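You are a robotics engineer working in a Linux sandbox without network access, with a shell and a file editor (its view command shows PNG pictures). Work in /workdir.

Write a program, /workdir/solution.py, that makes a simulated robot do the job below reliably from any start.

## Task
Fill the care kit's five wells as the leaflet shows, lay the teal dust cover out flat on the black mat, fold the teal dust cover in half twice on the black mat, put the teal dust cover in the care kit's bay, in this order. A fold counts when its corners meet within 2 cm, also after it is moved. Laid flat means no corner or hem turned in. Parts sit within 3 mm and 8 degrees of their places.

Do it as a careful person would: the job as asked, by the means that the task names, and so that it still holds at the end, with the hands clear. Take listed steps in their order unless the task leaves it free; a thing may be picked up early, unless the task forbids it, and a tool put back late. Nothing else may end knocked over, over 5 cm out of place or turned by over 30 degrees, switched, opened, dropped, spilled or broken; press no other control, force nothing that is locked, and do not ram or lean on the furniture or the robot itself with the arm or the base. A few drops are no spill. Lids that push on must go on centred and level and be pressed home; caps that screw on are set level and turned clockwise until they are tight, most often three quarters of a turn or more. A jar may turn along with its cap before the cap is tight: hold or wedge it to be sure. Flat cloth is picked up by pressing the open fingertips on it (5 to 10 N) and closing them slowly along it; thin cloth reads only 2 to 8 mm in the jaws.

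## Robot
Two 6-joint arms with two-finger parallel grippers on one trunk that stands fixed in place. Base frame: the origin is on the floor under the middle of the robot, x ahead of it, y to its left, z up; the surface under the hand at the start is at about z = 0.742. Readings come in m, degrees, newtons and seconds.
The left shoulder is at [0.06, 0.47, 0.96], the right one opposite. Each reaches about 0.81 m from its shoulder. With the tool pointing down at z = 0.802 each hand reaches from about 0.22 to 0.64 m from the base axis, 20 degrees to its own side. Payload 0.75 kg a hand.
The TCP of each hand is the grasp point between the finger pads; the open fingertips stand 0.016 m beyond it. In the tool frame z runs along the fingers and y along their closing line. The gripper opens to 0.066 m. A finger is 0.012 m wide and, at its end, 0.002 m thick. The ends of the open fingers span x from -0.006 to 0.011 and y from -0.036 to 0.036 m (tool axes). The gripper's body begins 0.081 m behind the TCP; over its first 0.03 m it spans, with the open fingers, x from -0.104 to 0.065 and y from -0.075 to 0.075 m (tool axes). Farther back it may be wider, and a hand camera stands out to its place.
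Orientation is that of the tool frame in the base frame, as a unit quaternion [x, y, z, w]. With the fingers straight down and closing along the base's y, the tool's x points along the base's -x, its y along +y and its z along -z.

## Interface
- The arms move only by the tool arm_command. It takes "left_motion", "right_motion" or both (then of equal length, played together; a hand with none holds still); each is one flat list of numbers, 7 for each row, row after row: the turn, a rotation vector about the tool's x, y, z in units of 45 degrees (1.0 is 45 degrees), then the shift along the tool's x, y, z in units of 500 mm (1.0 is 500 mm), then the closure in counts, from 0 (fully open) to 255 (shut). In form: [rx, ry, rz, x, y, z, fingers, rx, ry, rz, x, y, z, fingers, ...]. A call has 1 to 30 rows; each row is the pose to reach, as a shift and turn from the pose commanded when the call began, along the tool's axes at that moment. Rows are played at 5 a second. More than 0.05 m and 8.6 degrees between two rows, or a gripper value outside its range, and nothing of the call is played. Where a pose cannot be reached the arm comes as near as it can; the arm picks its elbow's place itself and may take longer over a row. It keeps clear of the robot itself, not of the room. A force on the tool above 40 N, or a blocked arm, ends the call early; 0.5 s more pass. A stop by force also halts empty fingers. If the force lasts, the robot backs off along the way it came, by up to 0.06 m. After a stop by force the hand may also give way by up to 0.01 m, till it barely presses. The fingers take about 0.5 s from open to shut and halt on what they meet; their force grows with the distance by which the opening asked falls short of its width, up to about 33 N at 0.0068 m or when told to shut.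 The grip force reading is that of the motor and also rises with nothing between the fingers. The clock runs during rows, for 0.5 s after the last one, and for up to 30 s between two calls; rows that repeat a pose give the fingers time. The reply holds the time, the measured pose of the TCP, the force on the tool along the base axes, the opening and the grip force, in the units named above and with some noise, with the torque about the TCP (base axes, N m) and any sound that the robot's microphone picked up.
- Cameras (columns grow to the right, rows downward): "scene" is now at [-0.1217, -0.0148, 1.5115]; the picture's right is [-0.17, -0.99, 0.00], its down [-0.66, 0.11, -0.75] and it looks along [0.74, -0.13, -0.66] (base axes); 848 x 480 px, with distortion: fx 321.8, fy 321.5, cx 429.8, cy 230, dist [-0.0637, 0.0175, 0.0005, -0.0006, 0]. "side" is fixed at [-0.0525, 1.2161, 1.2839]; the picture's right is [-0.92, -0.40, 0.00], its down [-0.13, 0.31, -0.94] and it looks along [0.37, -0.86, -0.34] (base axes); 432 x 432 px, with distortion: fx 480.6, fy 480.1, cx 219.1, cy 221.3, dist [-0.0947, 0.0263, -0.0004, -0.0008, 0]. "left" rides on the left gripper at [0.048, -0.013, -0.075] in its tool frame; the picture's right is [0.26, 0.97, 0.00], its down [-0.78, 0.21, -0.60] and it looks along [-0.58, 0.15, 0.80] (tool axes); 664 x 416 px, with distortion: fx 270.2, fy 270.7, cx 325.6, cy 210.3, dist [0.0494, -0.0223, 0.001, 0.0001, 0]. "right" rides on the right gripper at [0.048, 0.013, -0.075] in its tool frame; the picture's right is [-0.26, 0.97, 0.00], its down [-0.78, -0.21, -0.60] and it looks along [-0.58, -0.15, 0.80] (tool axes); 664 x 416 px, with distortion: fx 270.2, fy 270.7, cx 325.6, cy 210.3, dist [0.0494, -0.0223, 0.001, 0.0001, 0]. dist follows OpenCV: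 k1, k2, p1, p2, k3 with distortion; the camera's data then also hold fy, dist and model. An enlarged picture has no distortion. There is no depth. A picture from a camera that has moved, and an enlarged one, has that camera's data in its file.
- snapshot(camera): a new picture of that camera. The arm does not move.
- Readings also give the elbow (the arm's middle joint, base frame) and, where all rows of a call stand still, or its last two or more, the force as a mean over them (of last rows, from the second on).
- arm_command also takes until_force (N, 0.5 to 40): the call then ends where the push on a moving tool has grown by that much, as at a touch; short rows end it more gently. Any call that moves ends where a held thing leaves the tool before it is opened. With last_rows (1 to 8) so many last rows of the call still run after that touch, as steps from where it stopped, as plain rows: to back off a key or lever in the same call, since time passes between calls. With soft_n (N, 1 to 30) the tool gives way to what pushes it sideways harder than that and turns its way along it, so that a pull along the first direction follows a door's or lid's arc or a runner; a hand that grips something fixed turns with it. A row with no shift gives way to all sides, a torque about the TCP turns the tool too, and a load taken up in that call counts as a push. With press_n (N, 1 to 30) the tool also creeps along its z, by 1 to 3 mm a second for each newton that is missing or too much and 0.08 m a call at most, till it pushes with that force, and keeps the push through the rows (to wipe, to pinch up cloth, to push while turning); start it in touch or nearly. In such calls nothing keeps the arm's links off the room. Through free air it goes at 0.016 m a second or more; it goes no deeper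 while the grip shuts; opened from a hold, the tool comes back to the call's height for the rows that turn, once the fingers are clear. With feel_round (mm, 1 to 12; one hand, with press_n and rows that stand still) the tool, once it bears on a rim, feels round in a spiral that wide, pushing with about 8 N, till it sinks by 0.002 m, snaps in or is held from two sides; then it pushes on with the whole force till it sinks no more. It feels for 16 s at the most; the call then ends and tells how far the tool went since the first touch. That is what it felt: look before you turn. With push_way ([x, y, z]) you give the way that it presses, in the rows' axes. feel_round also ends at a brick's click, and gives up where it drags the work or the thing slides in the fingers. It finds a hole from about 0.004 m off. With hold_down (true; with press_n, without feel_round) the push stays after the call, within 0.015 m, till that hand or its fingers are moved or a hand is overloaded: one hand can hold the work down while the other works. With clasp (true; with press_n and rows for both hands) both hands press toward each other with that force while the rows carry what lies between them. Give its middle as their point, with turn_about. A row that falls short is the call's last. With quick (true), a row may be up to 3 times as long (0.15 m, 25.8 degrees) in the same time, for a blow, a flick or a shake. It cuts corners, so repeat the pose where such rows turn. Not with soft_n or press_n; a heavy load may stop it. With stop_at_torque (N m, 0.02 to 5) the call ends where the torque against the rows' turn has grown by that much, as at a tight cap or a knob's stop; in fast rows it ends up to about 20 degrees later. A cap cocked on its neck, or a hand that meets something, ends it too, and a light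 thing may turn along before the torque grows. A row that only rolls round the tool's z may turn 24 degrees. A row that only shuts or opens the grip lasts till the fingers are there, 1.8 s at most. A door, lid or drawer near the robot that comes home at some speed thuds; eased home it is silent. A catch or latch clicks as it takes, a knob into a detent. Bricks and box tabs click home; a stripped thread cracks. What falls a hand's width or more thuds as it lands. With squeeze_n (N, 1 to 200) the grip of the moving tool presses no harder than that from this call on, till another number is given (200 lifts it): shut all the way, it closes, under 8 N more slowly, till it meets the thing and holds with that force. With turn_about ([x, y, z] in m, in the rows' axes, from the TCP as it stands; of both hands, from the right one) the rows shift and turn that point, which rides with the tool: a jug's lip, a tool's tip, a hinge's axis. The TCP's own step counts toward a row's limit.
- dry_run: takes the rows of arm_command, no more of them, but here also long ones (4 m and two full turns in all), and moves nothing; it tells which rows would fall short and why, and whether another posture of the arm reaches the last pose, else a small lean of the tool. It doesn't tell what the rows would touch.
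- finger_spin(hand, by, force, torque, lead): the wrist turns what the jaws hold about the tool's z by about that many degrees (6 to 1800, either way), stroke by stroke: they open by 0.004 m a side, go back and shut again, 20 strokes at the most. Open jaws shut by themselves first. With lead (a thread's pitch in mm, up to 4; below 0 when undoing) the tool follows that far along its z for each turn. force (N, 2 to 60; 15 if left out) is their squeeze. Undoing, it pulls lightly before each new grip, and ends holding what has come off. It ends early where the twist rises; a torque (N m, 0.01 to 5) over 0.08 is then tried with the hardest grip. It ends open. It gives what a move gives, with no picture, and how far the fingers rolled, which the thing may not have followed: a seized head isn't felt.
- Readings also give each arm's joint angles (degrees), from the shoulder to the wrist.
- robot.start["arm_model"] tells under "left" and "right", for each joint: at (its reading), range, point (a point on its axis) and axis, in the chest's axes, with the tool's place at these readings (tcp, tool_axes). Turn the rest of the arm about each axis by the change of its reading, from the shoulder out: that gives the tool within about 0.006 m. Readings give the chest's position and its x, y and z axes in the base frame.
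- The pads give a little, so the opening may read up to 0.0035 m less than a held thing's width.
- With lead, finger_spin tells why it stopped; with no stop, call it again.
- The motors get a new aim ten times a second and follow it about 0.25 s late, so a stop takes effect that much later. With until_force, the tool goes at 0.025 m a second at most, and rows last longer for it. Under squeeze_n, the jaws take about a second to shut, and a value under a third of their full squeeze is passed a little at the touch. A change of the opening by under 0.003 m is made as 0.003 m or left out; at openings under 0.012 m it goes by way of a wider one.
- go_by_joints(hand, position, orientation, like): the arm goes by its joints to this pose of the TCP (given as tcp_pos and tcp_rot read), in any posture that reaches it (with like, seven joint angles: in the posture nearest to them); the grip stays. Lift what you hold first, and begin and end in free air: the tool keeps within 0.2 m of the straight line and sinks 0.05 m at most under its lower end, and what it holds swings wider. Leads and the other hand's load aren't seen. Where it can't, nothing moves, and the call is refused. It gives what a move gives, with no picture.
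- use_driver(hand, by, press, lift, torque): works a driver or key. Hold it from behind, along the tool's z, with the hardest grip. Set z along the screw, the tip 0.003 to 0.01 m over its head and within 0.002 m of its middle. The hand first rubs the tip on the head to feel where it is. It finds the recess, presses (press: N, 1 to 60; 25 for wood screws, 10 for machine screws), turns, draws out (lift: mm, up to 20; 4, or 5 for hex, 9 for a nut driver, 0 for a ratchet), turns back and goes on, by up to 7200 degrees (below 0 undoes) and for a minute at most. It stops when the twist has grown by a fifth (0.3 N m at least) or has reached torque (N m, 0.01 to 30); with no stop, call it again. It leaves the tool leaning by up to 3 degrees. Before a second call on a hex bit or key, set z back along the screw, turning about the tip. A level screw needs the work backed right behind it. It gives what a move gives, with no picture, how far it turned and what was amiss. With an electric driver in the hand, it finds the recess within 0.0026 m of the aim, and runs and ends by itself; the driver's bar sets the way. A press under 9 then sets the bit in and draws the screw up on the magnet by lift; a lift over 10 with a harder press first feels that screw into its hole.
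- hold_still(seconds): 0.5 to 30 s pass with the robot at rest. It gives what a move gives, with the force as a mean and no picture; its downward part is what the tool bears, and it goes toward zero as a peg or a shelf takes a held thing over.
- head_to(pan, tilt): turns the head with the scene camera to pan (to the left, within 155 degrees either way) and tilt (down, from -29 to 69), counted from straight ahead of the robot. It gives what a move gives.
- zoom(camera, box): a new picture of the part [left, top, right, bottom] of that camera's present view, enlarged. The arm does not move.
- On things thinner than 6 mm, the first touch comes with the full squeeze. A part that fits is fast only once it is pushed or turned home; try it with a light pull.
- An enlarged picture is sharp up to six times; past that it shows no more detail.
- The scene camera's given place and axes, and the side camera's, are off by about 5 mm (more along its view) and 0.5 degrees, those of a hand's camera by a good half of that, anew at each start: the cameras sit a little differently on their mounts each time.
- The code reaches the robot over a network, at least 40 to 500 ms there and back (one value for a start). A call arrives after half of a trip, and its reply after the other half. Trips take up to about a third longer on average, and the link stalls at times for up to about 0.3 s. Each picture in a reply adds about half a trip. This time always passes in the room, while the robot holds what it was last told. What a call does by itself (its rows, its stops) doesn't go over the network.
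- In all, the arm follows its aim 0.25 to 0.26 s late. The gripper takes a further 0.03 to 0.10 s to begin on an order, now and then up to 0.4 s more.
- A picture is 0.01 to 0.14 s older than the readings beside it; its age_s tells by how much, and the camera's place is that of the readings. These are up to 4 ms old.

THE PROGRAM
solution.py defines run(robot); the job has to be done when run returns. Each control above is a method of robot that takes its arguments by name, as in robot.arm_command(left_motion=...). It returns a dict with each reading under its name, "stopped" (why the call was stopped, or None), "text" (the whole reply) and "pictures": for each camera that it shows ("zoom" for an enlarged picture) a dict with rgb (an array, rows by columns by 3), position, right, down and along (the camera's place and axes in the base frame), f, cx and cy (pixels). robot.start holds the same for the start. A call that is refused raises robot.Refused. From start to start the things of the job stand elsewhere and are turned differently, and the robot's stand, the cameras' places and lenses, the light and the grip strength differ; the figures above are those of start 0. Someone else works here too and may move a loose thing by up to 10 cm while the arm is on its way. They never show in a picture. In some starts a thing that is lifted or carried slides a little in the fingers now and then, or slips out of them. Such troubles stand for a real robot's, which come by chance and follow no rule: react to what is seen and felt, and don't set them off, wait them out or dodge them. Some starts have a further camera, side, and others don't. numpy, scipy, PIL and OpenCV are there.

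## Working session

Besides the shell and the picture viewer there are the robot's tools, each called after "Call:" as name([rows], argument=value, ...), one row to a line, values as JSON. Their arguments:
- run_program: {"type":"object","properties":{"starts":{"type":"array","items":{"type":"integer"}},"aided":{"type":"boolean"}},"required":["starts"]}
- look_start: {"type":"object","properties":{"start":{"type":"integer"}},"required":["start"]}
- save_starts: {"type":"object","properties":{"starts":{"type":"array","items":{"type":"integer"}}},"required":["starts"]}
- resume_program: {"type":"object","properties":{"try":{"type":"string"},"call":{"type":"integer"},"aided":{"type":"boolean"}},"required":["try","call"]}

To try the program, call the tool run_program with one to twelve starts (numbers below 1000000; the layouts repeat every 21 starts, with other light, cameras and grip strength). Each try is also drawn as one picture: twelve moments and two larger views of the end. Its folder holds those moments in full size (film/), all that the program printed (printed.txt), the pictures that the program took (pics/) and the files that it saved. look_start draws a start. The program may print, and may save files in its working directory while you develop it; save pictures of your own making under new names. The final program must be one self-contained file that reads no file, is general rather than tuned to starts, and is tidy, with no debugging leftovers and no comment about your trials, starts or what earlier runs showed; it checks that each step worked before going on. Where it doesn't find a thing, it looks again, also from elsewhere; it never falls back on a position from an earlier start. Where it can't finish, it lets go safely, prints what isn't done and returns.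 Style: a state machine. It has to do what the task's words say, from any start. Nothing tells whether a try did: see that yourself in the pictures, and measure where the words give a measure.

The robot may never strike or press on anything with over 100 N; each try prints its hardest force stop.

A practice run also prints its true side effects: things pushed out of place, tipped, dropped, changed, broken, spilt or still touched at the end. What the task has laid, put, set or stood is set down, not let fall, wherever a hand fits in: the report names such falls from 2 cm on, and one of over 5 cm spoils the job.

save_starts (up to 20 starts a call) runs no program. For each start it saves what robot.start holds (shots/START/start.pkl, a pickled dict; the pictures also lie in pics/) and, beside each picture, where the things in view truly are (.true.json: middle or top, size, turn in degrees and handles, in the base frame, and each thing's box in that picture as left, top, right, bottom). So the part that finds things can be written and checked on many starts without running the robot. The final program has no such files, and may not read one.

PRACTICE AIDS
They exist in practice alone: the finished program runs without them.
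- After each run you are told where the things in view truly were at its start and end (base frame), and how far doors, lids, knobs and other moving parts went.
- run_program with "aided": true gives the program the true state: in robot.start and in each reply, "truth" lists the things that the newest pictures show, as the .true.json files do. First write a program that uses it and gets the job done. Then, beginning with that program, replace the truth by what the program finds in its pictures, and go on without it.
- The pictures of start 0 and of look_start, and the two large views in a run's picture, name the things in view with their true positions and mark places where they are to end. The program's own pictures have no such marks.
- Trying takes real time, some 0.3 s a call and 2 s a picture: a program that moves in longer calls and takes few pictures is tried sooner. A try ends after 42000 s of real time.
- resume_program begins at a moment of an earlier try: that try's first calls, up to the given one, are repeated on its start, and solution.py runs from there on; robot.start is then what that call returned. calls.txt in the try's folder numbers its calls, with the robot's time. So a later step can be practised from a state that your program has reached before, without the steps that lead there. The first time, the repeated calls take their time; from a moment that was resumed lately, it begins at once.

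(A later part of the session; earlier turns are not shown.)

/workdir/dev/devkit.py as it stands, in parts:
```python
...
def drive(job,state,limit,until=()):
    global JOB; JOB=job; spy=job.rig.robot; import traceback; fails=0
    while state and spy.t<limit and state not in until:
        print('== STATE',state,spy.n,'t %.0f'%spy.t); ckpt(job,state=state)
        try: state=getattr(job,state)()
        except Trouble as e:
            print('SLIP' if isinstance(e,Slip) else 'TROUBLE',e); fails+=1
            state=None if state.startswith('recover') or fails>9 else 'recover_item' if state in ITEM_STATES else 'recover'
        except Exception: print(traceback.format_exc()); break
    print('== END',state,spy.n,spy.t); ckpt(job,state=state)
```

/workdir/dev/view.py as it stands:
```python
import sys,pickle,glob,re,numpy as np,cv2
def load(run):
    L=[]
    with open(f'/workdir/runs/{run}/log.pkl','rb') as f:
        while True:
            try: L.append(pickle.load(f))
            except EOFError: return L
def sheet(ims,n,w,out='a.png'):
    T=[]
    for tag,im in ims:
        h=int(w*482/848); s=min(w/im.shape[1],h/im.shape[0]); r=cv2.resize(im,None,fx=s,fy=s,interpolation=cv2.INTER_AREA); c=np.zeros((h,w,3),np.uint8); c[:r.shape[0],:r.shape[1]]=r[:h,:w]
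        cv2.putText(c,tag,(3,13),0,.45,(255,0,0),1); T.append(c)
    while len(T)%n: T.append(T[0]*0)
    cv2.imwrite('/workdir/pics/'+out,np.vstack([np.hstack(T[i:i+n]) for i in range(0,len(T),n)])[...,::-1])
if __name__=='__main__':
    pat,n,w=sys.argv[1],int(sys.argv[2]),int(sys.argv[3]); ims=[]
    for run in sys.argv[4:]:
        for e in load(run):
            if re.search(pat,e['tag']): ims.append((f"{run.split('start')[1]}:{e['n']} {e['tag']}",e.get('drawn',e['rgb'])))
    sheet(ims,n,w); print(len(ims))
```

Call:
run_program(starts=[0,4,5,7,8,9,10,14,15,16], aided=true)

```text
start 0: the program ran to its end; ended at 349 s after 141 calls; force stops 0; side effects: none; picture: runs/083_start0/film.png
truly, at the start (base frame, m): small grease tub middle [0.309, 0.429, 0.764], turned 64.0 degrees; oil dropper bottle middle [0.455, 0.404, 0.789], turned -153.0 degrees; spare tap tube middle [0.472, 0.466, 0.784], turned -106.0 degrees; push grease gun middle [0.605, 0.455, 0.789], turned 47.0 degrees; fuse vial middle [0.557, 0.459, 0.768], turned -100.0 degrees; teal dust cover middle [0.506, 0.051, 0.767], its own corners [[0.529, 0.1, 0.743], [0.612, 0.043, 0.744], [0.464, 0.088, 0.779], [0.361, 0.024, 0.743]], 18% lying open; black mat top [0.48, 0.12, 0.742], turned -90.0 degrees; care kit's bay top [0.515, -0.275, 0.744], turned -90.0 degrees; care kit case middle [0.482, -0.275, 0.757], turned -90.0 degrees
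truly, at the end (base frame, m): small grease tub middle [0.309, 0.429, 0.764], turned 64.0 degrees; oil dropper bottle middle [0.455, 0.404, 0.789], turned -153.0 degrees; spare tap tube middle [0.472, 0.466, 0.784], turned -106.0 degrees; push grease gun middle [0.605, 0.455, 0.789], turned 47.0 degrees; fuse vial middle [0.557, 0.459, 0.768], turned -100.0 degrees; teal dust cover middle [0.488, 0.105, 0.744], its own corners [[0.326, -0.108, 0.749], [0.622, -0.084, 0.754], [0.65, 0.302, 0.767], [0.369, 0.31, 0.764]], 93% lying open; black mat top [0.48, 0.12, 0.742], turned -90.0 degrees; care kit's bay top [0.517, -0.285, 0.744], turned -92.0 degrees; care kit leaflet middle [0.797, 0.247, 0.873], turned -87.0 degrees; care kit case middle [0.485, -0.283, 0.757], turned -92.0 degrees

start 4: the program ran to its end; ended at 371 s after 146 calls; force stops 0; side effects: none; picture: runs/083_start4/film.png
truly, at the start (base frame, m): small grease tub middle [0.618, 0.352, 0.764], turned -72.0 degrees; oil dropper bottle middle [0.356, 0.219, 0.789], turned 28.0 degrees; spare tap tube middle [0.398, 0.281, 0.784], turned -112.0 degrees; push grease gun middle [0.501, 0.252, 0.789], turned -107.0 degrees; fuse vial middle [0.628, 0.201, 0.768], turned 5.0 degrees; teal dust cover middle [0.516, -0.122, 0.766], its own corners [[0.553, -0.078, 0.743], [0.619, -0.152, 0.745], [0.474, -0.091, 0.777], [0.375, -0.097, 0.743]], 18% lying open; black mat top [0.48, -0.08, 0.742], turned -90.0 degrees; care kit's bay top [0.515, -0.475, 0.744], turned -90.0 degrees
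truly, at the end (base frame, m): small grease tub middle [0.618, 0.352, 0.764], turned -72.0 degrees; oil dropper bottle middle [0.356, 0.219, 0.789], turned 28.0 degrees; spare tap tube middle [0.398, 0.281, 0.784], turned -112.0 degrees; push grease gun middle [0.501, 0.252, 0.789], turned -107.0 degrees; fuse vial middle [0.628, 0.201, 0.768], turned 5.0 degrees; teal dust cover middle [0.487, -0.476, 0.747], its own corners [[0.566, -0.373, 0.765], [0.535, -0.368, 0.748], [0.556, -0.378, 0.75], [0.584, -0.384, 0.746]], 28% lying open; black mat top [0.48, -0.08, 0.742], turned -90.0 degrees; care kit's bay top [0.515, -0.477, 0.744], turned -90.0 degrees; care kit case middle [0.482, -0.477, 0.757], turned -90.0 degrees

start 5: the program ran to its end; ended at 189 s after 88 calls; force stops 0; side effects: kit cover is still touched; picture: runs/083_start5/film.png
truly, at the start (base frame, m): small grease tub middle [0.421, 0.277, 0.764], turned -158.0 degrees; oil dropper bottle middle [0.341, 0.247, 0.789], turned -169.0 degrees; spare tap tube middle [0.401, 0.357, 0.784], turned -85.0 degrees; push grease gun middle [0.429, 0.191, 0.789], turned 27.0 degrees; fuse vial middle [0.29, 0.202, 0.768], turned -23.0 degrees; teal dust cover middle [0.522, -0.07, 0.766], its own corners [[0.559, -0.017, 0.743], [0.627, -0.089, 0.743], [0.496, -0.043, 0.797], [0.359, -0.088, 0.743]], 21% lying open; black mat top [0.48, -0.08, 0.742], turned -90.0 degrees; care kit's bay top [0.515, -0.475, 0.744], turned -90.0 degrees; care kit case middle [0.482, -0.475, 0.757], turned -90.0 degrees
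truly, at the end (base frame, m): small grease tub middle [0.421, 0.277, 0.764], turned -158.0 degrees; oil dropper bottle middle [0.341, 0.247, 0.789], turned -169.0 degrees; spare tap tube middle [0.401, 0.357, 0.784], turned -85.0 degrees; push grease gun middle [0.429, 0.191, 0.789], turned 27.0 degrees; fuse vial middle [0.29, 0.202, 0.768], turned -23.0 degrees; teal dust cover middle [0.391, -0.071, 0.834], its own corners [[0.277, -0.132, 0.987], [0.263, -0.102, 0.988], [0.528, -0.189, 0.748], [0.54, -0.177, 0.743]], 34% lying open; black mat top [0.48, -0.08, 0.742], turned -90.0 degrees; care kit's bay top [0.515, -0.475, 0.744], turned -90.0 degrees

start 7: the program ran to its end; ended at 228 s after 88 calls; force stops 0; side effects: kit cover is still touched; picture: runs/083_start7/film.png
truly, at the start (base frame, m): small grease tub middle [0.591, 0.244, 0.764], turned 158.0 degrees; oil dropper bottle middle [0.414, 0.217, 0.789], turned 64.0 degrees; spare tap tube middle [0.351, 0.285, 0.784], turned -68.0 degrees; push grease gun middle [0.313, 0.41, 0.789], turned -29.0 degrees; fuse vial middle [0.497, 0.24, 0.768], turned -158.0 degrees; teal dust cover middle [0.519, -0.112, 0.766], its own corners [[0.556, -0.065, 0.743], [0.642, -0.102, 0.743], [0.504, -0.048, 0.783], [0.359, -0.099, 0.743]], 20% lying open; black mat top [0.48, -0.08, 0.742], turned -90.0 degrees; care kit's bay top [0.515, -0.475, 0.744], turned -90.0 degrees
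truly, at the end (base frame, m): small grease tub middle [0.591, 0.245, 0.764], turned 159.0 degrees; oil dropper bottle middle [0.414, 0.217, 0.789], turned 64.0 degrees; spare tap tube middle [0.351, 0.285, 0.784], turned -68.0 degrees; push grease gun middle [0.313, 0.41, 0.789], turned -29.0 degrees; fuse vial middle [0.497, 0.24, 0.768], turned -158.0 degrees; teal dust cover middle [0.415, -0.238, 0.841], its own corners [[0.201, -0.23, 0.78], [0.204, -0.175, 0.783], [0.623, -0.256, 0.759], [0.627, -0.274, 0.79]], 15% lying open; black mat top [0.48, -0.08, 0.742], turned -90.0 degrees; care kit's bay top [0.515, -0.475, 0.744], turned -90.0 degrees; care kit case middle [0.482, -0.475, 0.757], turned -90.0 degrees; care kit leaflet middle [0.842, -0.039, 0.873], turned -101.0 degrees

start 8: the program ran to its end; ended at 340 s after 130 calls; force stops 0; side effects: kit cover is still touched; picture: runs/083_start8/film.png
truly, at the start (base frame, m): small grease tub middle [0.52, 0.424, 0.764], turned 115.0 degrees; oil dropper bottle middle [0.527, 0.607, 0.789], turned 139.0 degrees; spare tap tube middle [0.408, 0.506, 0.784], turned -101.0 degrees; push grease gun middle [0.63, 0.427, 0.789], turned -6.0 degrees; fuse vial middle [0.553, 0.512, 0.768], turned 47.0 degrees; teal dust cover middle [0.485, 0.129, 0.768], its own corners [[0.519, 0.183, 0.743], [0.6, 0.113, 0.743], [0.461, 0.187, 0.775], [0.324, 0.165, 0.743]], 23% lying open; black mat top [0.48, 0.12, 0.742], turned -90.0 degrees; care kit's bay top [0.515, -0.275, 0.744], turned -90.0 degrees; care kit case middle [0.482, -0.275, 0.757], turned -90.0 degrees
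truly, at the end (base frame, m): small grease tub middle [0.52, 0.424, 0.764], turned 115.0 degrees; oil dropper bottle middle [0.527, 0.607, 0.789], turned 139.0 degrees; spare tap tube middle [0.408, 0.506, 0.784], turned -101.0 degrees; push grease gun middle [0.63, 0.427, 0.789], turned -6.0 degrees; fuse vial middle [0.553, 0.512, 0.768], turned 47.0 degrees; teal dust cover middle [0.476, 0.127, 0.752], its own corners [[0.567, -0.092, 0.756], [0.35, -0.037, 0.806], [0.35, 0.351, 0.786], [0.624, 0.298, 0.767]], 78% lying open; black mat top [0.48, 0.12, 0.742], turned -90.0 degrees; care kit's bay top [0.517, -0.284, 0.744], turned -92.0 degrees; care kit case middle [0.484, -0.283, 0.757], turned -92.0 degrees

start 9: the program ran to its end; ended at 329 s after 120 calls; force stops 0; side effects: kit cover is still touched; picture: runs/083_start9/film.png
truly, at the start (base frame, m): small grease tub middle [0.562, 0.521, 0.764], turned -133.0 degrees; oil dropper bottle middle [0.638, 0.433, 0.789], turned -114.0 degrees; spare tap tube middle [0.364, 0.471, 0.784], turned -114.0 degrees; push grease gun middle [0.297, 0.509, 0.789], turned -42.0 degrees; fuse vial middle [0.58, 0.452, 0.768], turned -174.0 degrees; teal dust cover middle [0.523, 0.168, 0.766], its own corners [[0.565, 0.214, 0.743], [0.634, 0.138, 0.743], [0.53, 0.21, 0.81], [0.359, 0.206, 0.743]], 21% lying open; black mat top [0.48, 0.12, 0.742], turned -90.0 degrees; care kit's bay top [0.515, -0.275, 0.744], turned -90.0 degrees; care kit case middle [0.482, -0.275, 0.757], turned -90.0 degrees
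truly, at the end (base frame, m): small grease tub middle [0.562, 0.521, 0.764], turned -133.0 degrees; oil dropper bottle middle [0.638, 0.433, 0.789], turned -114.0 degrees; spare tap tube middle [0.364, 0.471, 0.784], turned -114.0 degrees; push grease gun middle [0.297, 0.509, 0.789], turned -42.0 degrees; fuse vial middle [0.58, 0.452, 0.768], turned -174.0 degrees; teal dust cover middle [0.455, 0.125, 0.745], its own corners [[0.23, 0.154, 0.744], [0.228, 0.149, 0.727], [0.652, 0.242, 0.745], [0.662, 0.223, 0.743]], 50% lying open; black mat top [0.48, 0.12, 0.742], turned -90.0 degrees; care kit's bay top [0.517, -0.286, 0.744], turned -92.0 degrees; care kit leaflet middle [0.832, 0.254, 0.873], turned -101.0 degrees; care kit case middle [0.484, -0.284, 0.757], turned -92.0 degrees

start 10: the program ran to its end; ended at 334 s after 131 calls; force stops 0; side effects: none; picture: runs/083_start10/film.png
truly, at the start (base frame, m): small grease tub middle [0.395, 0.421, 0.764], turned -59.0 degrees; oil dropper bottle middle [0.548, 0.208, 0.789], turned -84.0 degrees; spare tap tube middle [0.321, 0.266, 0.784], turned -54.0 degrees; push grease gun middle [0.402, 0.249, 0.789], turned 126.0 degrees; fuse vial middle [0.3, 0.203, 0.768], turned -14.0 degrees; teal dust cover middle [0.534, -0.094, 0.767], its own corners [[0.539, -0.053, 0.748], [0.649, -0.088, 0.743], [0.49, -0.056, 0.779], [0.368, -0.116, 0.743]], 20% lying open; black mat top [0.48, -0.08, 0.742], turned -90.0 degrees; care kit's bay top [0.515, -0.475, 0.744], turned -90.0 degrees; care kit case middle [0.482, -0.475, 0.757], turned -90.0 degrees
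truly, at the end (base frame, m): small grease tub middle [0.395, 0.421, 0.764], turned -59.0 degrees; oil dropper bottle middle [0.546, 0.206, 0.789], turned -76.0 degrees; spare tap tube middle [0.321, 0.266, 0.784], turned -54.0 degrees; push grease gun middle [0.402, 0.249, 0.789], turned 126.0 degrees; fuse vial middle [0.3, 0.203, 0.768], turned -14.0 degrees; teal dust cover middle [0.494, -0.482, 0.751], its own corners [[0.505, -0.466, 0.747], [0.568, -0.38, 0.758], [0.597, -0.397, 0.75], [0.569, -0.38, 0.752]], 26% lying open; black mat top [0.48, -0.08, 0.742], turned -90.0 degrees; care kit's bay top [0.516, -0.477, 0.744], turned -90.0 degrees; care kit case middle [0.483, -0.477, 0.757], turned -90.0 degrees

start 14: the program ran to its end; ended at 244 s after 103 calls; force stops 2, the hardest at 40 N; side effects: kit cover is still touched; picture: runs/083_start14/film.png
truly, at the start (base frame, m): small grease tub middle [0.394, 0.257, 0.764], turned 177.0 degrees; oil dropper bottle middle [0.665, 0.22, 0.789], turned -61.0 degrees; spare tap tube middle [0.486, 0.221, 0.784], turned -85.0 degrees; push grease gun middle [0.539, 0.243, 0.789], turned 66.0 degrees; fuse vial middle [0.558, 0.312, 0.768], turned 82.0 degrees; teal dust cover middle [0.496, -0.122, 0.766], its own corners [[0.515, -0.067, 0.743], [0.603, -0.107, 0.743], [0.464, -0.082, 0.784], [0.334, -0.15, 0.743]], 21% lying open; black mat top [0.48, -0.08, 0.742], turned -90.0 degrees; care kit's bay top [0.515, -0.475, 0.744], turned -90.0 degrees; care kit case middle [0.482, -0.475, 0.757], turned -90.0 degrees
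truly, at the end (base frame, m): small grease tub middle [0.394, 0.257, 0.764], turned 177.0 degrees; oil dropper bottle middle [0.665, 0.22, 0.789], turned -61.0 degrees; spare tap tube middle [0.486, 0.221, 0.784], turned -85.0 degrees; push grease gun middle [0.539, 0.243, 0.789], turned 66.0 degrees; fuse vial middle [0.558, 0.312, 0.768], turned 82.0 degrees; teal dust cover middle [0.448, -0.122, 0.745], its own corners [[0.224, -0.144, 0.743], [0.236, -0.134, 0.715], [0.642, -0.247, 0.744], [0.65, -0.219, 0.743]], 50% lying open; black mat top [0.48, -0.08, 0.742], turned -90.0 degrees; care kit's bay top [0.515, -0.475, 0.744], turned -90.0 degrees; care kit leaflet middle [0.845, 0.021, 0.873], turned -89.0 degrees

start 15: the program ran to its end; ended at 348 s after 131 calls; force stops 0; side effects: none; picture: runs/083_start15/film.png
truly, at the start (base frame, m): small grease tub middle [0.478, 0.512, 0.764], turned -47.0 degrees; oil dropper bottle middle [0.58, 0.491, 0.789], turned 86.0 degrees; spare tap tube middle [0.395, 0.416, 0.784], turned -75.0 degrees; push grease gun middle [0.324, 0.458, 0.789], turned -50.0 degrees; fuse vial middle [0.472, 0.428, 0.768], turned 49.0 degrees; teal dust cover middle [0.471, 0.042, 0.766], its own corners [[0.495, 0.092, 0.743], [0.583, 0.058, 0.743], [0.425, 0.012, 0.779], [0.32, -0.015, 0.743]], 20% lying open; black mat top [0.48, 0.12, 0.742], turned -90.0 degrees; care kit's bay top [0.515, -0.275, 0.744], turned -90.0 degrees; care kit case middle [0.482, -0.275, 0.757], turned -90.0 degrees
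truly, at the end (base frame, m): small grease tub middle [0.478, 0.512, 0.764], turned -47.0 degrees; oil dropper bottle middle [0.58, 0.491, 0.789], turned 86.0 degrees; spare tap tube middle [0.395, 0.416, 0.784], turned -75.0 degrees; push grease gun middle [0.324, 0.458, 0.789], turned -50.0 degrees; fuse vial middle [0.472, 0.428, 0.768], turned 49.0 degrees; teal dust cover middle [0.479, 0.087, 0.745], its own corners [[0.325, 0.302, 0.748], [0.638, 0.29, 0.748], [0.585, -0.079, 0.767], [0.355, -0.114, 0.766]], 90% lying open; black mat top [0.48, 0.12, 0.742], turned -90.0 degrees; care kit's bay top [0.518, -0.285, 0.744], turned -92.0 degrees; care kit leaflet middle [0.833, 0.217, 0.873], turned -88.0 degrees; care kit case middle [0.485, -0.284, 0.757], turned -92.0 degrees

start 16: the program ran to its end; ended at 335 s after 117 calls; force stops 1, the hardest at 44 N; side effects: kit cover is still touched; picture: runs/083_start16/film.png
truly, at the start (base frame, m): small grease tub middle [0.4, 0.208, 0.764], turned 76.0 degrees; oil dropper bottle middle [0.547, 0.224, 0.789], turned -18.0 degrees; spare tap tube middle [0.307, 0.225, 0.784], turned -81.0 degrees; push grease gun middle [0.285, 0.3, 0.789], turned 111.0 degrees; fuse vial middle [0.569, 0.323, 0.768], turned -88.0 degrees; teal dust cover middle [0.501, -0.098, 0.766], its own corners [[0.502, -0.043, 0.743], [0.598, -0.072, 0.749], [0.442, -0.102, 0.78], [0.358, -0.174, 0.743]], 20% lying open; black mat top [0.48, -0.08, 0.742], turned -90.0 degrees; care kit's bay top [0.515, -0.475, 0.744], turned -90.0 degrees
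truly, at the end (base frame, m): small grease tub middle [0.411, 0.216, 0.764], turned 75.0 degrees; oil dropper bottle middle [0.546, 0.222, 0.789], turned -17.0 degrees; spare tap tube middle [0.307, 0.225, 0.784], turned -81.0 degrees; push grease gun middle [0.285, 0.3, 0.789], turned 111.0 degrees; fuse vial middle [0.569, 0.323, 0.768], turned -88.0 degrees; teal dust cover middle [0.45, -0.117, 0.745], its own corners [[0.221, -0.144, 0.735], [0.23, -0.138, 0.726], [0.655, -0.214, 0.743], [0.649, -0.226, 0.743]], 49% lying open; black mat top [0.48, -0.08, 0.742], turned -90.0 degrees; care kit's bay top [0.515, -0.475, 0.744], turned -90.0 degrees; care kit case middle [0.482, -0.475, 0.757], turned -90.0 degrees
```

```bash
cd /workdir/runs; for r in 4 5 7 9 10 14 16; do echo "=== $r"; awk '/STATE smooth/{p=1} p' 083_start$r/out.txt | grep -E '^(F |G (half|hanging|smoothed)|TROUBLE|SLIP|== END|   \[|  corner|   direction|Trace|.*Error)' | cut -c1-200; done
```

```text
=== 4
G smoothed  n84 t227 top 0.763 rel [[158, 210, 2], [-158, 210, 1], [-145, -228, 6], [145, -192, 21]] max 533 plan 533 sides [316 438 293 403] w [0.0, 0.0]
   [stopped] 87 stopped in row 3 (right hand): the held thing left the tool; the commanded pose is now the measured one
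   [stopped] 88 stopped in row 8 (right hand): the held thing left the tool; the commanded pose is now the measured one
   [stopped] 89 stopped in row 2 (right hand): the held thing left the tool; the commanded pose is now the measured one
G half      n93 t249 top 0.856 rel [[96, 215, 2], [-95, 211, 1], [-88, -226, 5], [87, -201, 24]] max 478 plan 478 sides [191 437 178 417] w [2.4, 2.4]
G hanging   n95 t257 top 0.929 rel [[-206, 46, 18], [-207, 38, 58], [215, -62, 46], [198, -22, 33]] max 436 plan 435 sides [ 41 434  45 410] w [2.4, 2.4]
F strip    [[-211, 18, -18], [-214, -11, -5], [222, -16, 18], [203, 9, 1]] w [2.4, 2.7]
  corner near -guess [-1. 13.]
F near     [[8, -4, -18], [5, -33, -5], [440, -38, 18], [421, -12, 1]] w [2.4, 39.7]
F eye      [[2, -13, -18], [-1, -42, -5], [434, -48, 18], [416, -21, 1]] w [2.4, 48.9]
   [reply] 105 right hand would fall short row 4, 5, 6, 7, 8, 9, 10, 11 (row 4: the arm would meet the robot's body; short by 0.006 m and 0.0 degrees; another posture of the arm reaches the last pose)
   [reply] 106 right hand would fall short row 5, 6, 7, 8, 9, 10, 11 (row 5: the arm would meet the robot's body; short by 0.011 m and 0.0 degrees; another posture of the arm reaches the last pose)
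   direction -113
F under    [[10, 10, 1], [-2, 12, 16], [431, 9, 18], [413, 35, 1]] w [2.4, 48.6]
F shut     [[-5, 0, 5], [-9, 5, 9], [415, -3, 18], [397, 23, 1]] w [2.4, 3.5]
  corner tail -guess [  3. -17.]
F tail     [[-297, -34, 244], [-297, -34, 250], [-6, -15, 15], [-10, 11, 1]] w [2.4, 3.5]
F landed   [[9, -2, 9], [5, 2, 11], [16, 3, 2], [10, 27, 1]] w [2.4, 3.5]
  corner top -guess [18. 11.]
F top      [[-15, -24, 26], [-7, -41, 2], [-19, -26, 7], [-28, 1, 1]] w [2.4, 15.4]
  corner top -guess [21. -4.]
F top      [[-12, -18, 26], [-5, -37, 2], [-22, -12, 7], [-30, 16, 1]] w [2.4, 15.4]
F mat      [[7, -3, 23], [12, -25, 1], [-5, 1, 5], [-14, 28, 1]] w [40.2, 15.4]
F scooped  [[6, -3, 23], [10, -25, 2], [-4, 0, 5], [-12, 27, 1]] w [40.2, 4.1]
F laid     [[2, 5, 24], [8, -25, 6], [-2, -4, 8], [-8, 24, 4]] w [40.2, 4.1]
F bay      [[3, 6, 23], [8, -25, 6], [-2, -4, 8], [-8, 24, 4]] w [40.2, 25.1]
== END None 146 370.8
=== 5
G smoothed  n63 t133 top 0.754 rel [[-154, 220, 1], [159, 209, 4], [149, -211, 5], [-153, -217, 1]] max 528 plan 528 sides [313 420 302 437] w [0.0, 0.0]
G half      n71 t158 top 0.860 rel [[-87, 216, 1], [77, 219, 2], [95, -214, 1], [-85, -220, 1]] max 468 plan 468 sides [164 433 180 436] w [2.4, 2.4]
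G hanging   n73 t165 top 0.934 rel [[-217, 19, 44], [-199, 75, 43], [205, -44, 20], [212, -51, 52]] max 435 plan 435 sides [ 59 422  33 435] w [2.4, 2.4]
F strip    [[-216, -3, -20], [-216, 1, -6], [219, -7, 1], [213, 8, 6]] w [2.4, 2.4]
  corner near -guess [ -9. -17.]
F near     [[10, -5, -20], [11, -1, -6], [447, -9, 1], [439, 7, 6]] w [2.4, 39.9]
F eye      [[3, -15, -20], [5, -11, -6], [440, -19, 1], [432, -3, 6]] w [2.4, 49.0]
   direction -105
F under    [[12, 18, 11], [25, 21, 58], [432, 41, 1], [424, 57, 6]] w [2.4, 49.0]
F shut     [[5, 5, 15], [32, 3, 55], [422, 25, 1], [414, 41, 6]] w [2.4, 2.4]
TROUBLE the dust cover does not lie as it should
== END recover 88 188.7
=== 7
G smoothed  n77 t198 top 0.767 rel [[-151, 214, 5], [156, 202, 11], [140, -194, 25], [-147, -222, 1]] max 521 plan 521 sides [307 398 289 435] w [0.0, 0.0]
   [stopped] 81 stopped in row 2 (right hand): the held thing left the tool; the commanded pose is now the measured one
G half      n86 t221 top 0.857 rel [[-100, 214, 3], [83, 218, 5], [105, -216, 8], [-88, -217, 1]] max 476 plan 476 sides [183 435 193 431] w [2.3, 2.3]
G hanging   n88 t228 top 0.930 rel [[-212, 3, 38], [-209, 61, 42], [209, -22, 18], [213, -41, 48]] max 434 plan 434 sides [ 58 427  35 427] w [2.3, 2.3]
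TROUBLE the right hand cannot reach [ 0.651 -0.101  0.764]
== END recover 88 227.8
=== 9
G smoothed  n108 t289 top 0.758 rel [[-146, -227, 1], [166, -204, 15], [142, 221, 13], [-162, 211, 1]] max 533 plan 533 sides [313 426 304 438] w [0.0, 0.0]
   [stopped] 112 stopped in row 4 (right hand): the held thing left the tool; the commanded pose is now the measured one
G half      n117 t317 top 0.856 rel [[-93, -220, 1], [97, -216, 6], [91, 219, 1], [-96, 217, 1]] max 476 plan 476 sides [190 435 187 437] w [2.2, 2.2]
G hanging   n119 t324 top 0.933 rel [[-216, -17, 38], [-209, -62, 40], [209, 34, 20], [215, 44, 53]] max 437 plan 437 sides [ 45 429  35 436] w [2.2, 2.2]
F strip    [[-219, 2, -15], [-216, 7, 2], [221, -15, 1], [215, 6, 3]] w [2.5, 2.2]
TROUBLE the left hand cannot reach [0.653 0.086 0.777]
== END recover 120 328.6
=== 10
G smoothed  n70 t200 top 0.755 rel [[-144, 220, 10], [161, 208, 7], [148, -218, 3], [-166, -210, 6]] max 531 plan 531 sides [305 425 314 432] w [0.0, 0.0]
   [stopped] 74 stopped in row 6 (left hand): the held thing left the tool; the commanded pose is now the measured one
G half      n79 t228 top 0.855 rel [[-87, 218, 4], [94, 216, 3], [95, -218, 1], [-101, -217, 7]] max 475 plan 475 sides [181 434 196 435] w [2.4, 2.4]
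G hanging   n81 t236 top 0.930 rel [[-210, 16, 38], [-212, 64, 40], [208, -37, 15], [215, -44, 46]] max 440 plan 439 sides [ 48 432  33 429] w [2.0, 2.4]
F strip    [[-217, 2, -22], [-215, 10, 4], [219, -17, 8], [213, 4, 4]] w [2.0, 2.4]
  corner near -guess [-5. -2.]
F near     [[11, -9, -22], [13, 0, 4], [447, -25, 8], [440, -6, 6]] w [2.0, 40.1]
F eye      [[4, -19, -22], [6, -10, 4], [440, -34, 8], [433, -15, 6]] w [2.0, 49.0]
   [reply] 91 right hand would fall short row 6, 7 (row 6: the arm would meet the robot's body; short by 0.007 m and 1.0 degrees; another posture of the arm reaches the last pose)
   direction -109
F under    [[16, 16, -1], [11, 31, 45], [431, 24, 8], [424, 44, 6]] w [2.0, 49.0]
F shut     [[3, 6, -1], [8, 19, 38], [423, 11, 8], [416, 31, 6]] w [2.0, 2.0]
  corner tail -guess [ 11. -30.]
F tail     [[-310, -10, 226], [-258, -18, 182], [-5, -10, 8], [-16, 8, 6]] w [2.0, 1.4]
F landed   [[-3, -27, 12], [-76, -61, 3], [14, 5, 10], [4, 24, 5]] w [2.0, 1.4]
  corner top -guess [4. 9.]
F top      [[-12, -8, 18], [-96, -88, 3], [-7, -21, 8], [-20, -1, 6]] w [2.0, 16.0]
  corner top -guess [6. 9.]
F top      [[-12, -12, 20], [-97, -88, 3], [-8, -23, 8], [-22, -1, 6]] w [2.0, 16.0]
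  corner top -guess [10.  9.]
F top      [[-13, -19, 22], [-100, -89, 3], [-10, -26, 7], [-26, -1, 6]] w [2.0, 16.0]
  corner top -guess [17.  9.]
F top      [[-16, -29, 24], [-106, -89, 3], [-17, -26, 8], [-33, -1, 6]] w [2.0, 16.0]
F mat      [[30, 3, 21], [-64, -51, 3], [25, 12, 6], [9, 37, 6]] w [40.5, 16.0]
F scooped  [[28, 5, 19], [-63, -52, 3], [26, 11, 7], [10, 36, 6]] w [40.5, 4.4]
F laid     [[26, 7, 16], [-61, -54, 5], [26, 9, 10], [9, 37, 8]] w [40.5, 4.4]
F bay      [[26, 8, 16], [-61, -54, 5], [26, 9, 10], [9, 37, 8]] w [40.5, 25.5]
== END None 131 333.8
=== 14
G smoothed  n84 t201 top 0.760 rel [[-152, 220, 5], [141, 208, 18], [162, -212, 4], [-151, -215, 1]] max 534 plan 534 sides [294 421 313 435] w [0.0, 0.0]
   [stopped] 88 stopped in row 2 (right hand): the held thing left the tool; the commanded pose is now the measured one
G half      n93 t223 top 0.855 rel [[-99, 217, 3], [81, 216, 17], [105, -216, 1], [-88, -216, 1]] max 479 plan 479 sides [180 433 193 433] w [2.2, 2.2]
G hanging   n95 t230 top 0.929 rel [[-214, 10, 37], [-208, 60, 51], [212, -31, 14], [211, -40, 47]] max 431 plan 431 sides [ 52 431  34 427] w [2.2, 2.2]
F strip    [[-218, 3, 1], [-208, -9, -27], [212, 17, 1], [214, -12, 1]] w [2.2, 2.2]
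  corner near -guess [-7. -2.]
F near     [[8, -2, 1], [18, -14, -27], [438, 13, 2], [440, -16, 1]] w [2.2, 40.0]
   [stopped] 101 stopped in row 2 (right hand): the force on the tool passed its limit at 40 N (the readings are from after the stop); the commanded pose is now the measured one
   [stopped] 103 stopped in row 3 (right hand): the force on the tool passed its limit at 40 N (the readings are from after the stop); the commanded pose is now the measured one
TROUBLE the hand was stopped on its way: stopped in row 3 (right hand): the force on the tool passed its limit at 40 N (the readings are from after the stop); the commanded pose is now the measured on
== END recover 103 243.5
=== 16
G smoothed  n96 t290 top 0.756 rel [[-157, 218, 4], [149, 213, 14], [158, -212, 9], [-151, -220, 1]] max 533 plan 533 sides [306 425 309 438] w [0.0, 0.0]
G half      n104 t310 top 0.859 rel [[-94, 218, 4], [86, 218, 6], [95, -218, 4], [-87, -219, 1]] max 475 plan 475 sides [180 436 182 437] w [2.4, 2.4]
G hanging   n106 t317 top 0.934 rel [[-221, 10, 39], [-209, 56, 44], [216, -30, 39], [212, -35, 40]] max 439 plan 439 sides [ 48 434   6 435] w [2.4, 2.4]
F strip    [[-220, 9, -6], [-214, 2, -15], [219, -13, 1], [215, 2, 1]] w [2.4, 2.4]
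  corner near -guess [-5. -6.]
F near     [[3, -2, -7], [10, -10, -16], [442, -22, 1], [438, -9, 1]] w [2.4, 40.0]
F eye      [[-6, -14, -7], [2, -21, -16], [433, -33, 1], [430, -20, 1]] w [2.4, 48.9]
   [reply] 114 right hand would fall short row 4, 5, 6, 7, 8, 9, 10, 11 (row 4: the arm would meet the robot's body; short by 0.009 m and 0.0 degrees; another posture of the arm reaches the last pose)
   [reply] 115 right hand would fall short row 4, 5, 6, 7, 8, 9, 10, 11 (row 4: the arm would meet the robot's body; short by 0.003 m and 0.0 degrees; another posture of the arm reaches the last pose)
   direction -113
   [stopped] 117 stopped in row 8 (right hand): the force on the tool passed its limit at 44 N (the readings are from after the stop); the commanded pose is now the measured one
TROUBLE the hand was stopped at the table's edge: stopped in row 8 (right hand): the force on the tool passed its limit at 44 N (the readings are from after the stop); the commanded pose is now the me
== END recover 117 334.5
```

```bash
cd /workdir/runs; for r in 083_start0 083_start8 083_start15 083_start9 083_start16 082_start19 082_start2; do echo "=== $r"; awk '/STATE smooth/{exit} 1' $r/out.txt | grep -E '^(== STATE|flat|hems|a pinch|TROUBLE|SLIP)' | sed 's/== STATE //' | cut -c1-120 | tr '\n' '|'; echo; done; cd ../dev; python3 view.py 'inspect' 7 275 083_start0 083_start8 083_start15 083_start9 083_start16 082_start19 082_start2
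```

```text
=== 083_start0
inspect 7 t 7|hems []|pick_up 8 t 7|trail 13 t 24|take_tail 16 t 35|lay_out 22 t 50|inspect 29 t 66|hems [np.float64(0.22), np.float64(2.36)]|lay_out 36 t 91|inspect 44 t 108|hems [np.float64(0.68), np.float64(1.78)]|lay_out 51 t 128|inspect 59 t 145|flat? 0.988 [ 0.019 -0.011 -0.019 -0.008] [ 0.017 -0.005  0.014  0.002] [0.155 0.271]|hems [np.float64(0.53), np.float64(1.47)]|lay_out 66 t 165|inspect 74 t 181|hems [np.float64(0.68), np.float64(2.07)]|lay_out 81 t 202|inspect 89 t 219|flat? 1.025 [ 0.019 -0.008  0.015 -0.005] [ 0.022 -0.004  0.027  0.003] [0.157 0.26 ]|hems [np.float64(1.47), np.float64(1.93)]|pick_up 92 t 227|trail 97 t 242|take_tail 100 t 253|lay_out 106 t 268|inspect 116 t 287|hems [np.float64(0.59), np.float64(1.82), np.float64(2.55)]|a pinch missed the dust cover|inspect 126 t 311|hems [np.float64(0.7), np.float64(1.68), np.float64(2.6)]|lay_out 133 t 332|
=== 083_start8
inspect 7 t 7|hems []|pick_up 8 t 7|trail 13 t 24|take_tail 16 t 36|lay_out 23 t 56|inspect 37 t 82|hems [np.float64(1.12), np.float64(2.02), np.float64(2.11), np.float64(2.25)]|lay_out 44 t 108|inspect 52 t 127|hems [np.float64(1.62), np.float64(1.63)]|pick_up 54 t 132|trail 59 t 148|take_tail 62 t 159|lay_out 68 t 176|inspect 79 t 198|hems [np.float64(1.24), np.float64(2.84), np.float64(2.85)]|lay_out 86 t 220|inspect 93 t 237|hems [np.float64(0.91), np.float64(2.95), np.float64(4.59)]|lay_out 100 t 258|inspect 107 t 274|hems [np.float64(1.08), np.float64(1.68), np.float64(2.37)]|lay_out 115 t 301|inspect 123 t 318|hems [np.float64(1.25), np.float64(2.2)]|
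=== 083_start15
inspect 7 t 7|hems []|pick_up 8 t 7|trail 13 t 26|take_tail 16 t 38|lay_out 22 t 53|SLIP the load slipped out of the fingers|recover 28 t 64|trail 31 t 71|take_tail 34 t 83|lay_out 40 t 104|inspect 48 t 122|hems [np.float64(0.84), np.float64(2.05)]|pick_up 50 t 128|trail 55 t 149|SLIP the load slipped out of the fingers|recover 56 t 152|inspect 58 t 155|hems [np.float64(1.83)]|pick_up 62 t 163|trail 67 t 178|take_tail 70 t 191|lay_out 76 t 212|inspect 85 t 232|hems [np.float64(1.4), np.float64(1.57)]|lay_out 92 t 254|inspect 100 t 272|hems [np.float64(1.18), np.float64(2.69), np.float64(3.4), np.float64(3.73), np.float64(3.92)]|a pinch missed the dust cover|inspect 111 t 301|hems [np.float64(1.36), np.float64(3.3)]|lay_out 123 t 330|
=== 083_start9
inspect 7 t 8|hems []|pick_up 8 t 8|trail 13 t 25|take_tail 16 t 37|lay_out 22 t 53|inspect 33 t 74|hems [np.float64(0.56), np.float64(2.63)]|pick_up 35 t 80|trail 40 t 96|take_tail 43 t 108|lay_out 49 t 124|inspect 57 t 143|hems [np.float64(0.7), np.float64(1.96)]|lay_out 64 t 164|inspect 72 t 183|hems [np.float64(0.23), np.float64(1.3)]|lay_out 79 t 211|inspect 86 t 228|flat? 1.027 [ 0.022 -0.016  0.012 -0.006] [ 0.    -0.002  0.013  0.002] [0.17  0.246]|hems [np.float64(0.3), np.float64(1.89)]|lay_out 93 t 250|inspect 100 t 266|flat? 1.032 [ 0.019 -0.019  0.021 -0.005] [ 0.004 -0.011 -0.005  0.001] [0.173 0.245]|flat? 1.032 [ 0.019 -0.019  0.021 -0.005] [ 0.004 -0.011 -0.005  0.001] [0.173 0.245]|
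=== 083_start16
inspect 7 t 7|hems []|pick_up 8 t 7|trail 13 t 24|take_tail 16 t 35|lay_out 22 t 60|inspect 30 t 76|hems [np.float64(0.9), np.float64(1.81)]|lay_out 38 t 99|inspect 45 t 116|hems [np.float64(0.46), np.float64(2.17)]|a pinch missed the dust cover|inspect 59 t 158|hems [np.float64(0.6), np.float64(2.1)]|lay_out 66 t 200|inspect 74 t 217|flat? 1.015 [ 0.012 -0.024  0.021 -0.01 ] [ 0.002 -0.007 -0.003  0.001] [0.177 0.257]|hems [np.float64(0.26), np.float64(0.96)]|lay_out 81 t 254|inspect 88 t 270|flat? 1.031 [ 0.019 -0.019  0.022 -0.008] [ 0.001 -0.001 -0.006  0.001] [0.167 0.237]|flat? 1.031 [ 0.019 -0.019  0.022 -0.008] [ 0.001 -0.001 -0.006  0.001] [0.167 0.237]|
=== 082_start19
inspect 48 t 50|hems []|pick_up 49 t 50|trail 54 t 64|take_tail 57 t 74|lay_out 63 t 90|inspect 77 t 112|hems [np.float64(0.61), np.float64(1.4)]|lay_out 84 t 133|inspect 92 t 149|hems [np.float64(1.65)]|pick_up 94 t 155|trail 99 t 171|take_tail 102 t 182|lay_out 108 t 195|inspect 116 t 211|hems [np.float64(0.85), np.float64(1.82)]|pick_up 118 t 217|trail 123 t 236|take_tail 126 t 247|lay_out 132 t 260|inspect 142 t 278|hems [np.float64(0.31), np.float64(1.74)]|a pinch missed the dust cover|inspect 152 t 310|hems [np.float64(0.69), np.float64(1.84), np.float64(3.14)]|lay_out 159 t 331|inspect 166 t 346|hems [np.float64(0.49), np.float64(1.64)]|lay_out 173 t 374|
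=== 082_start2
inspect 7 t 7|hems []|pick_up 8 t 7|trail 14 t 28|take_tail 17 t 39|lay_out 23 t 54|inspect 33 t 76|hems [np.float64(0.82), np.float64(1.39), np.float64(1.4)]|lay_out 41 t 102|inspect 49 t 120|flat? 0.999 [ 0.012 -0.023  0.016 -0.012] [ 0.01  -0.004  0.002  0.001] [0.193 0.254]|hems [np.float64(0.65), np.float64(1.04)]|lay_out 56 t 142|inspect 64 t 161|hems [np.float64(0.51), np.float64(1.42)]|lay_out 72 t 186|inspect 80 t 205|hems [np.float64(0.4), np.float64(1.9), np.float64(1.95)]|lay_out 87 t 233|inspect 94 t 250|hems [np.float64(0.3), np.float64(1.07)]|pick_up 96 t 256|trail 101 t 272|take_tail 104 t 284|lay_out 111 t 302|inspect 122 t 324|hems [np.float64(0.34), np.float64(1.2), np.float64(2.87)]|
47
```

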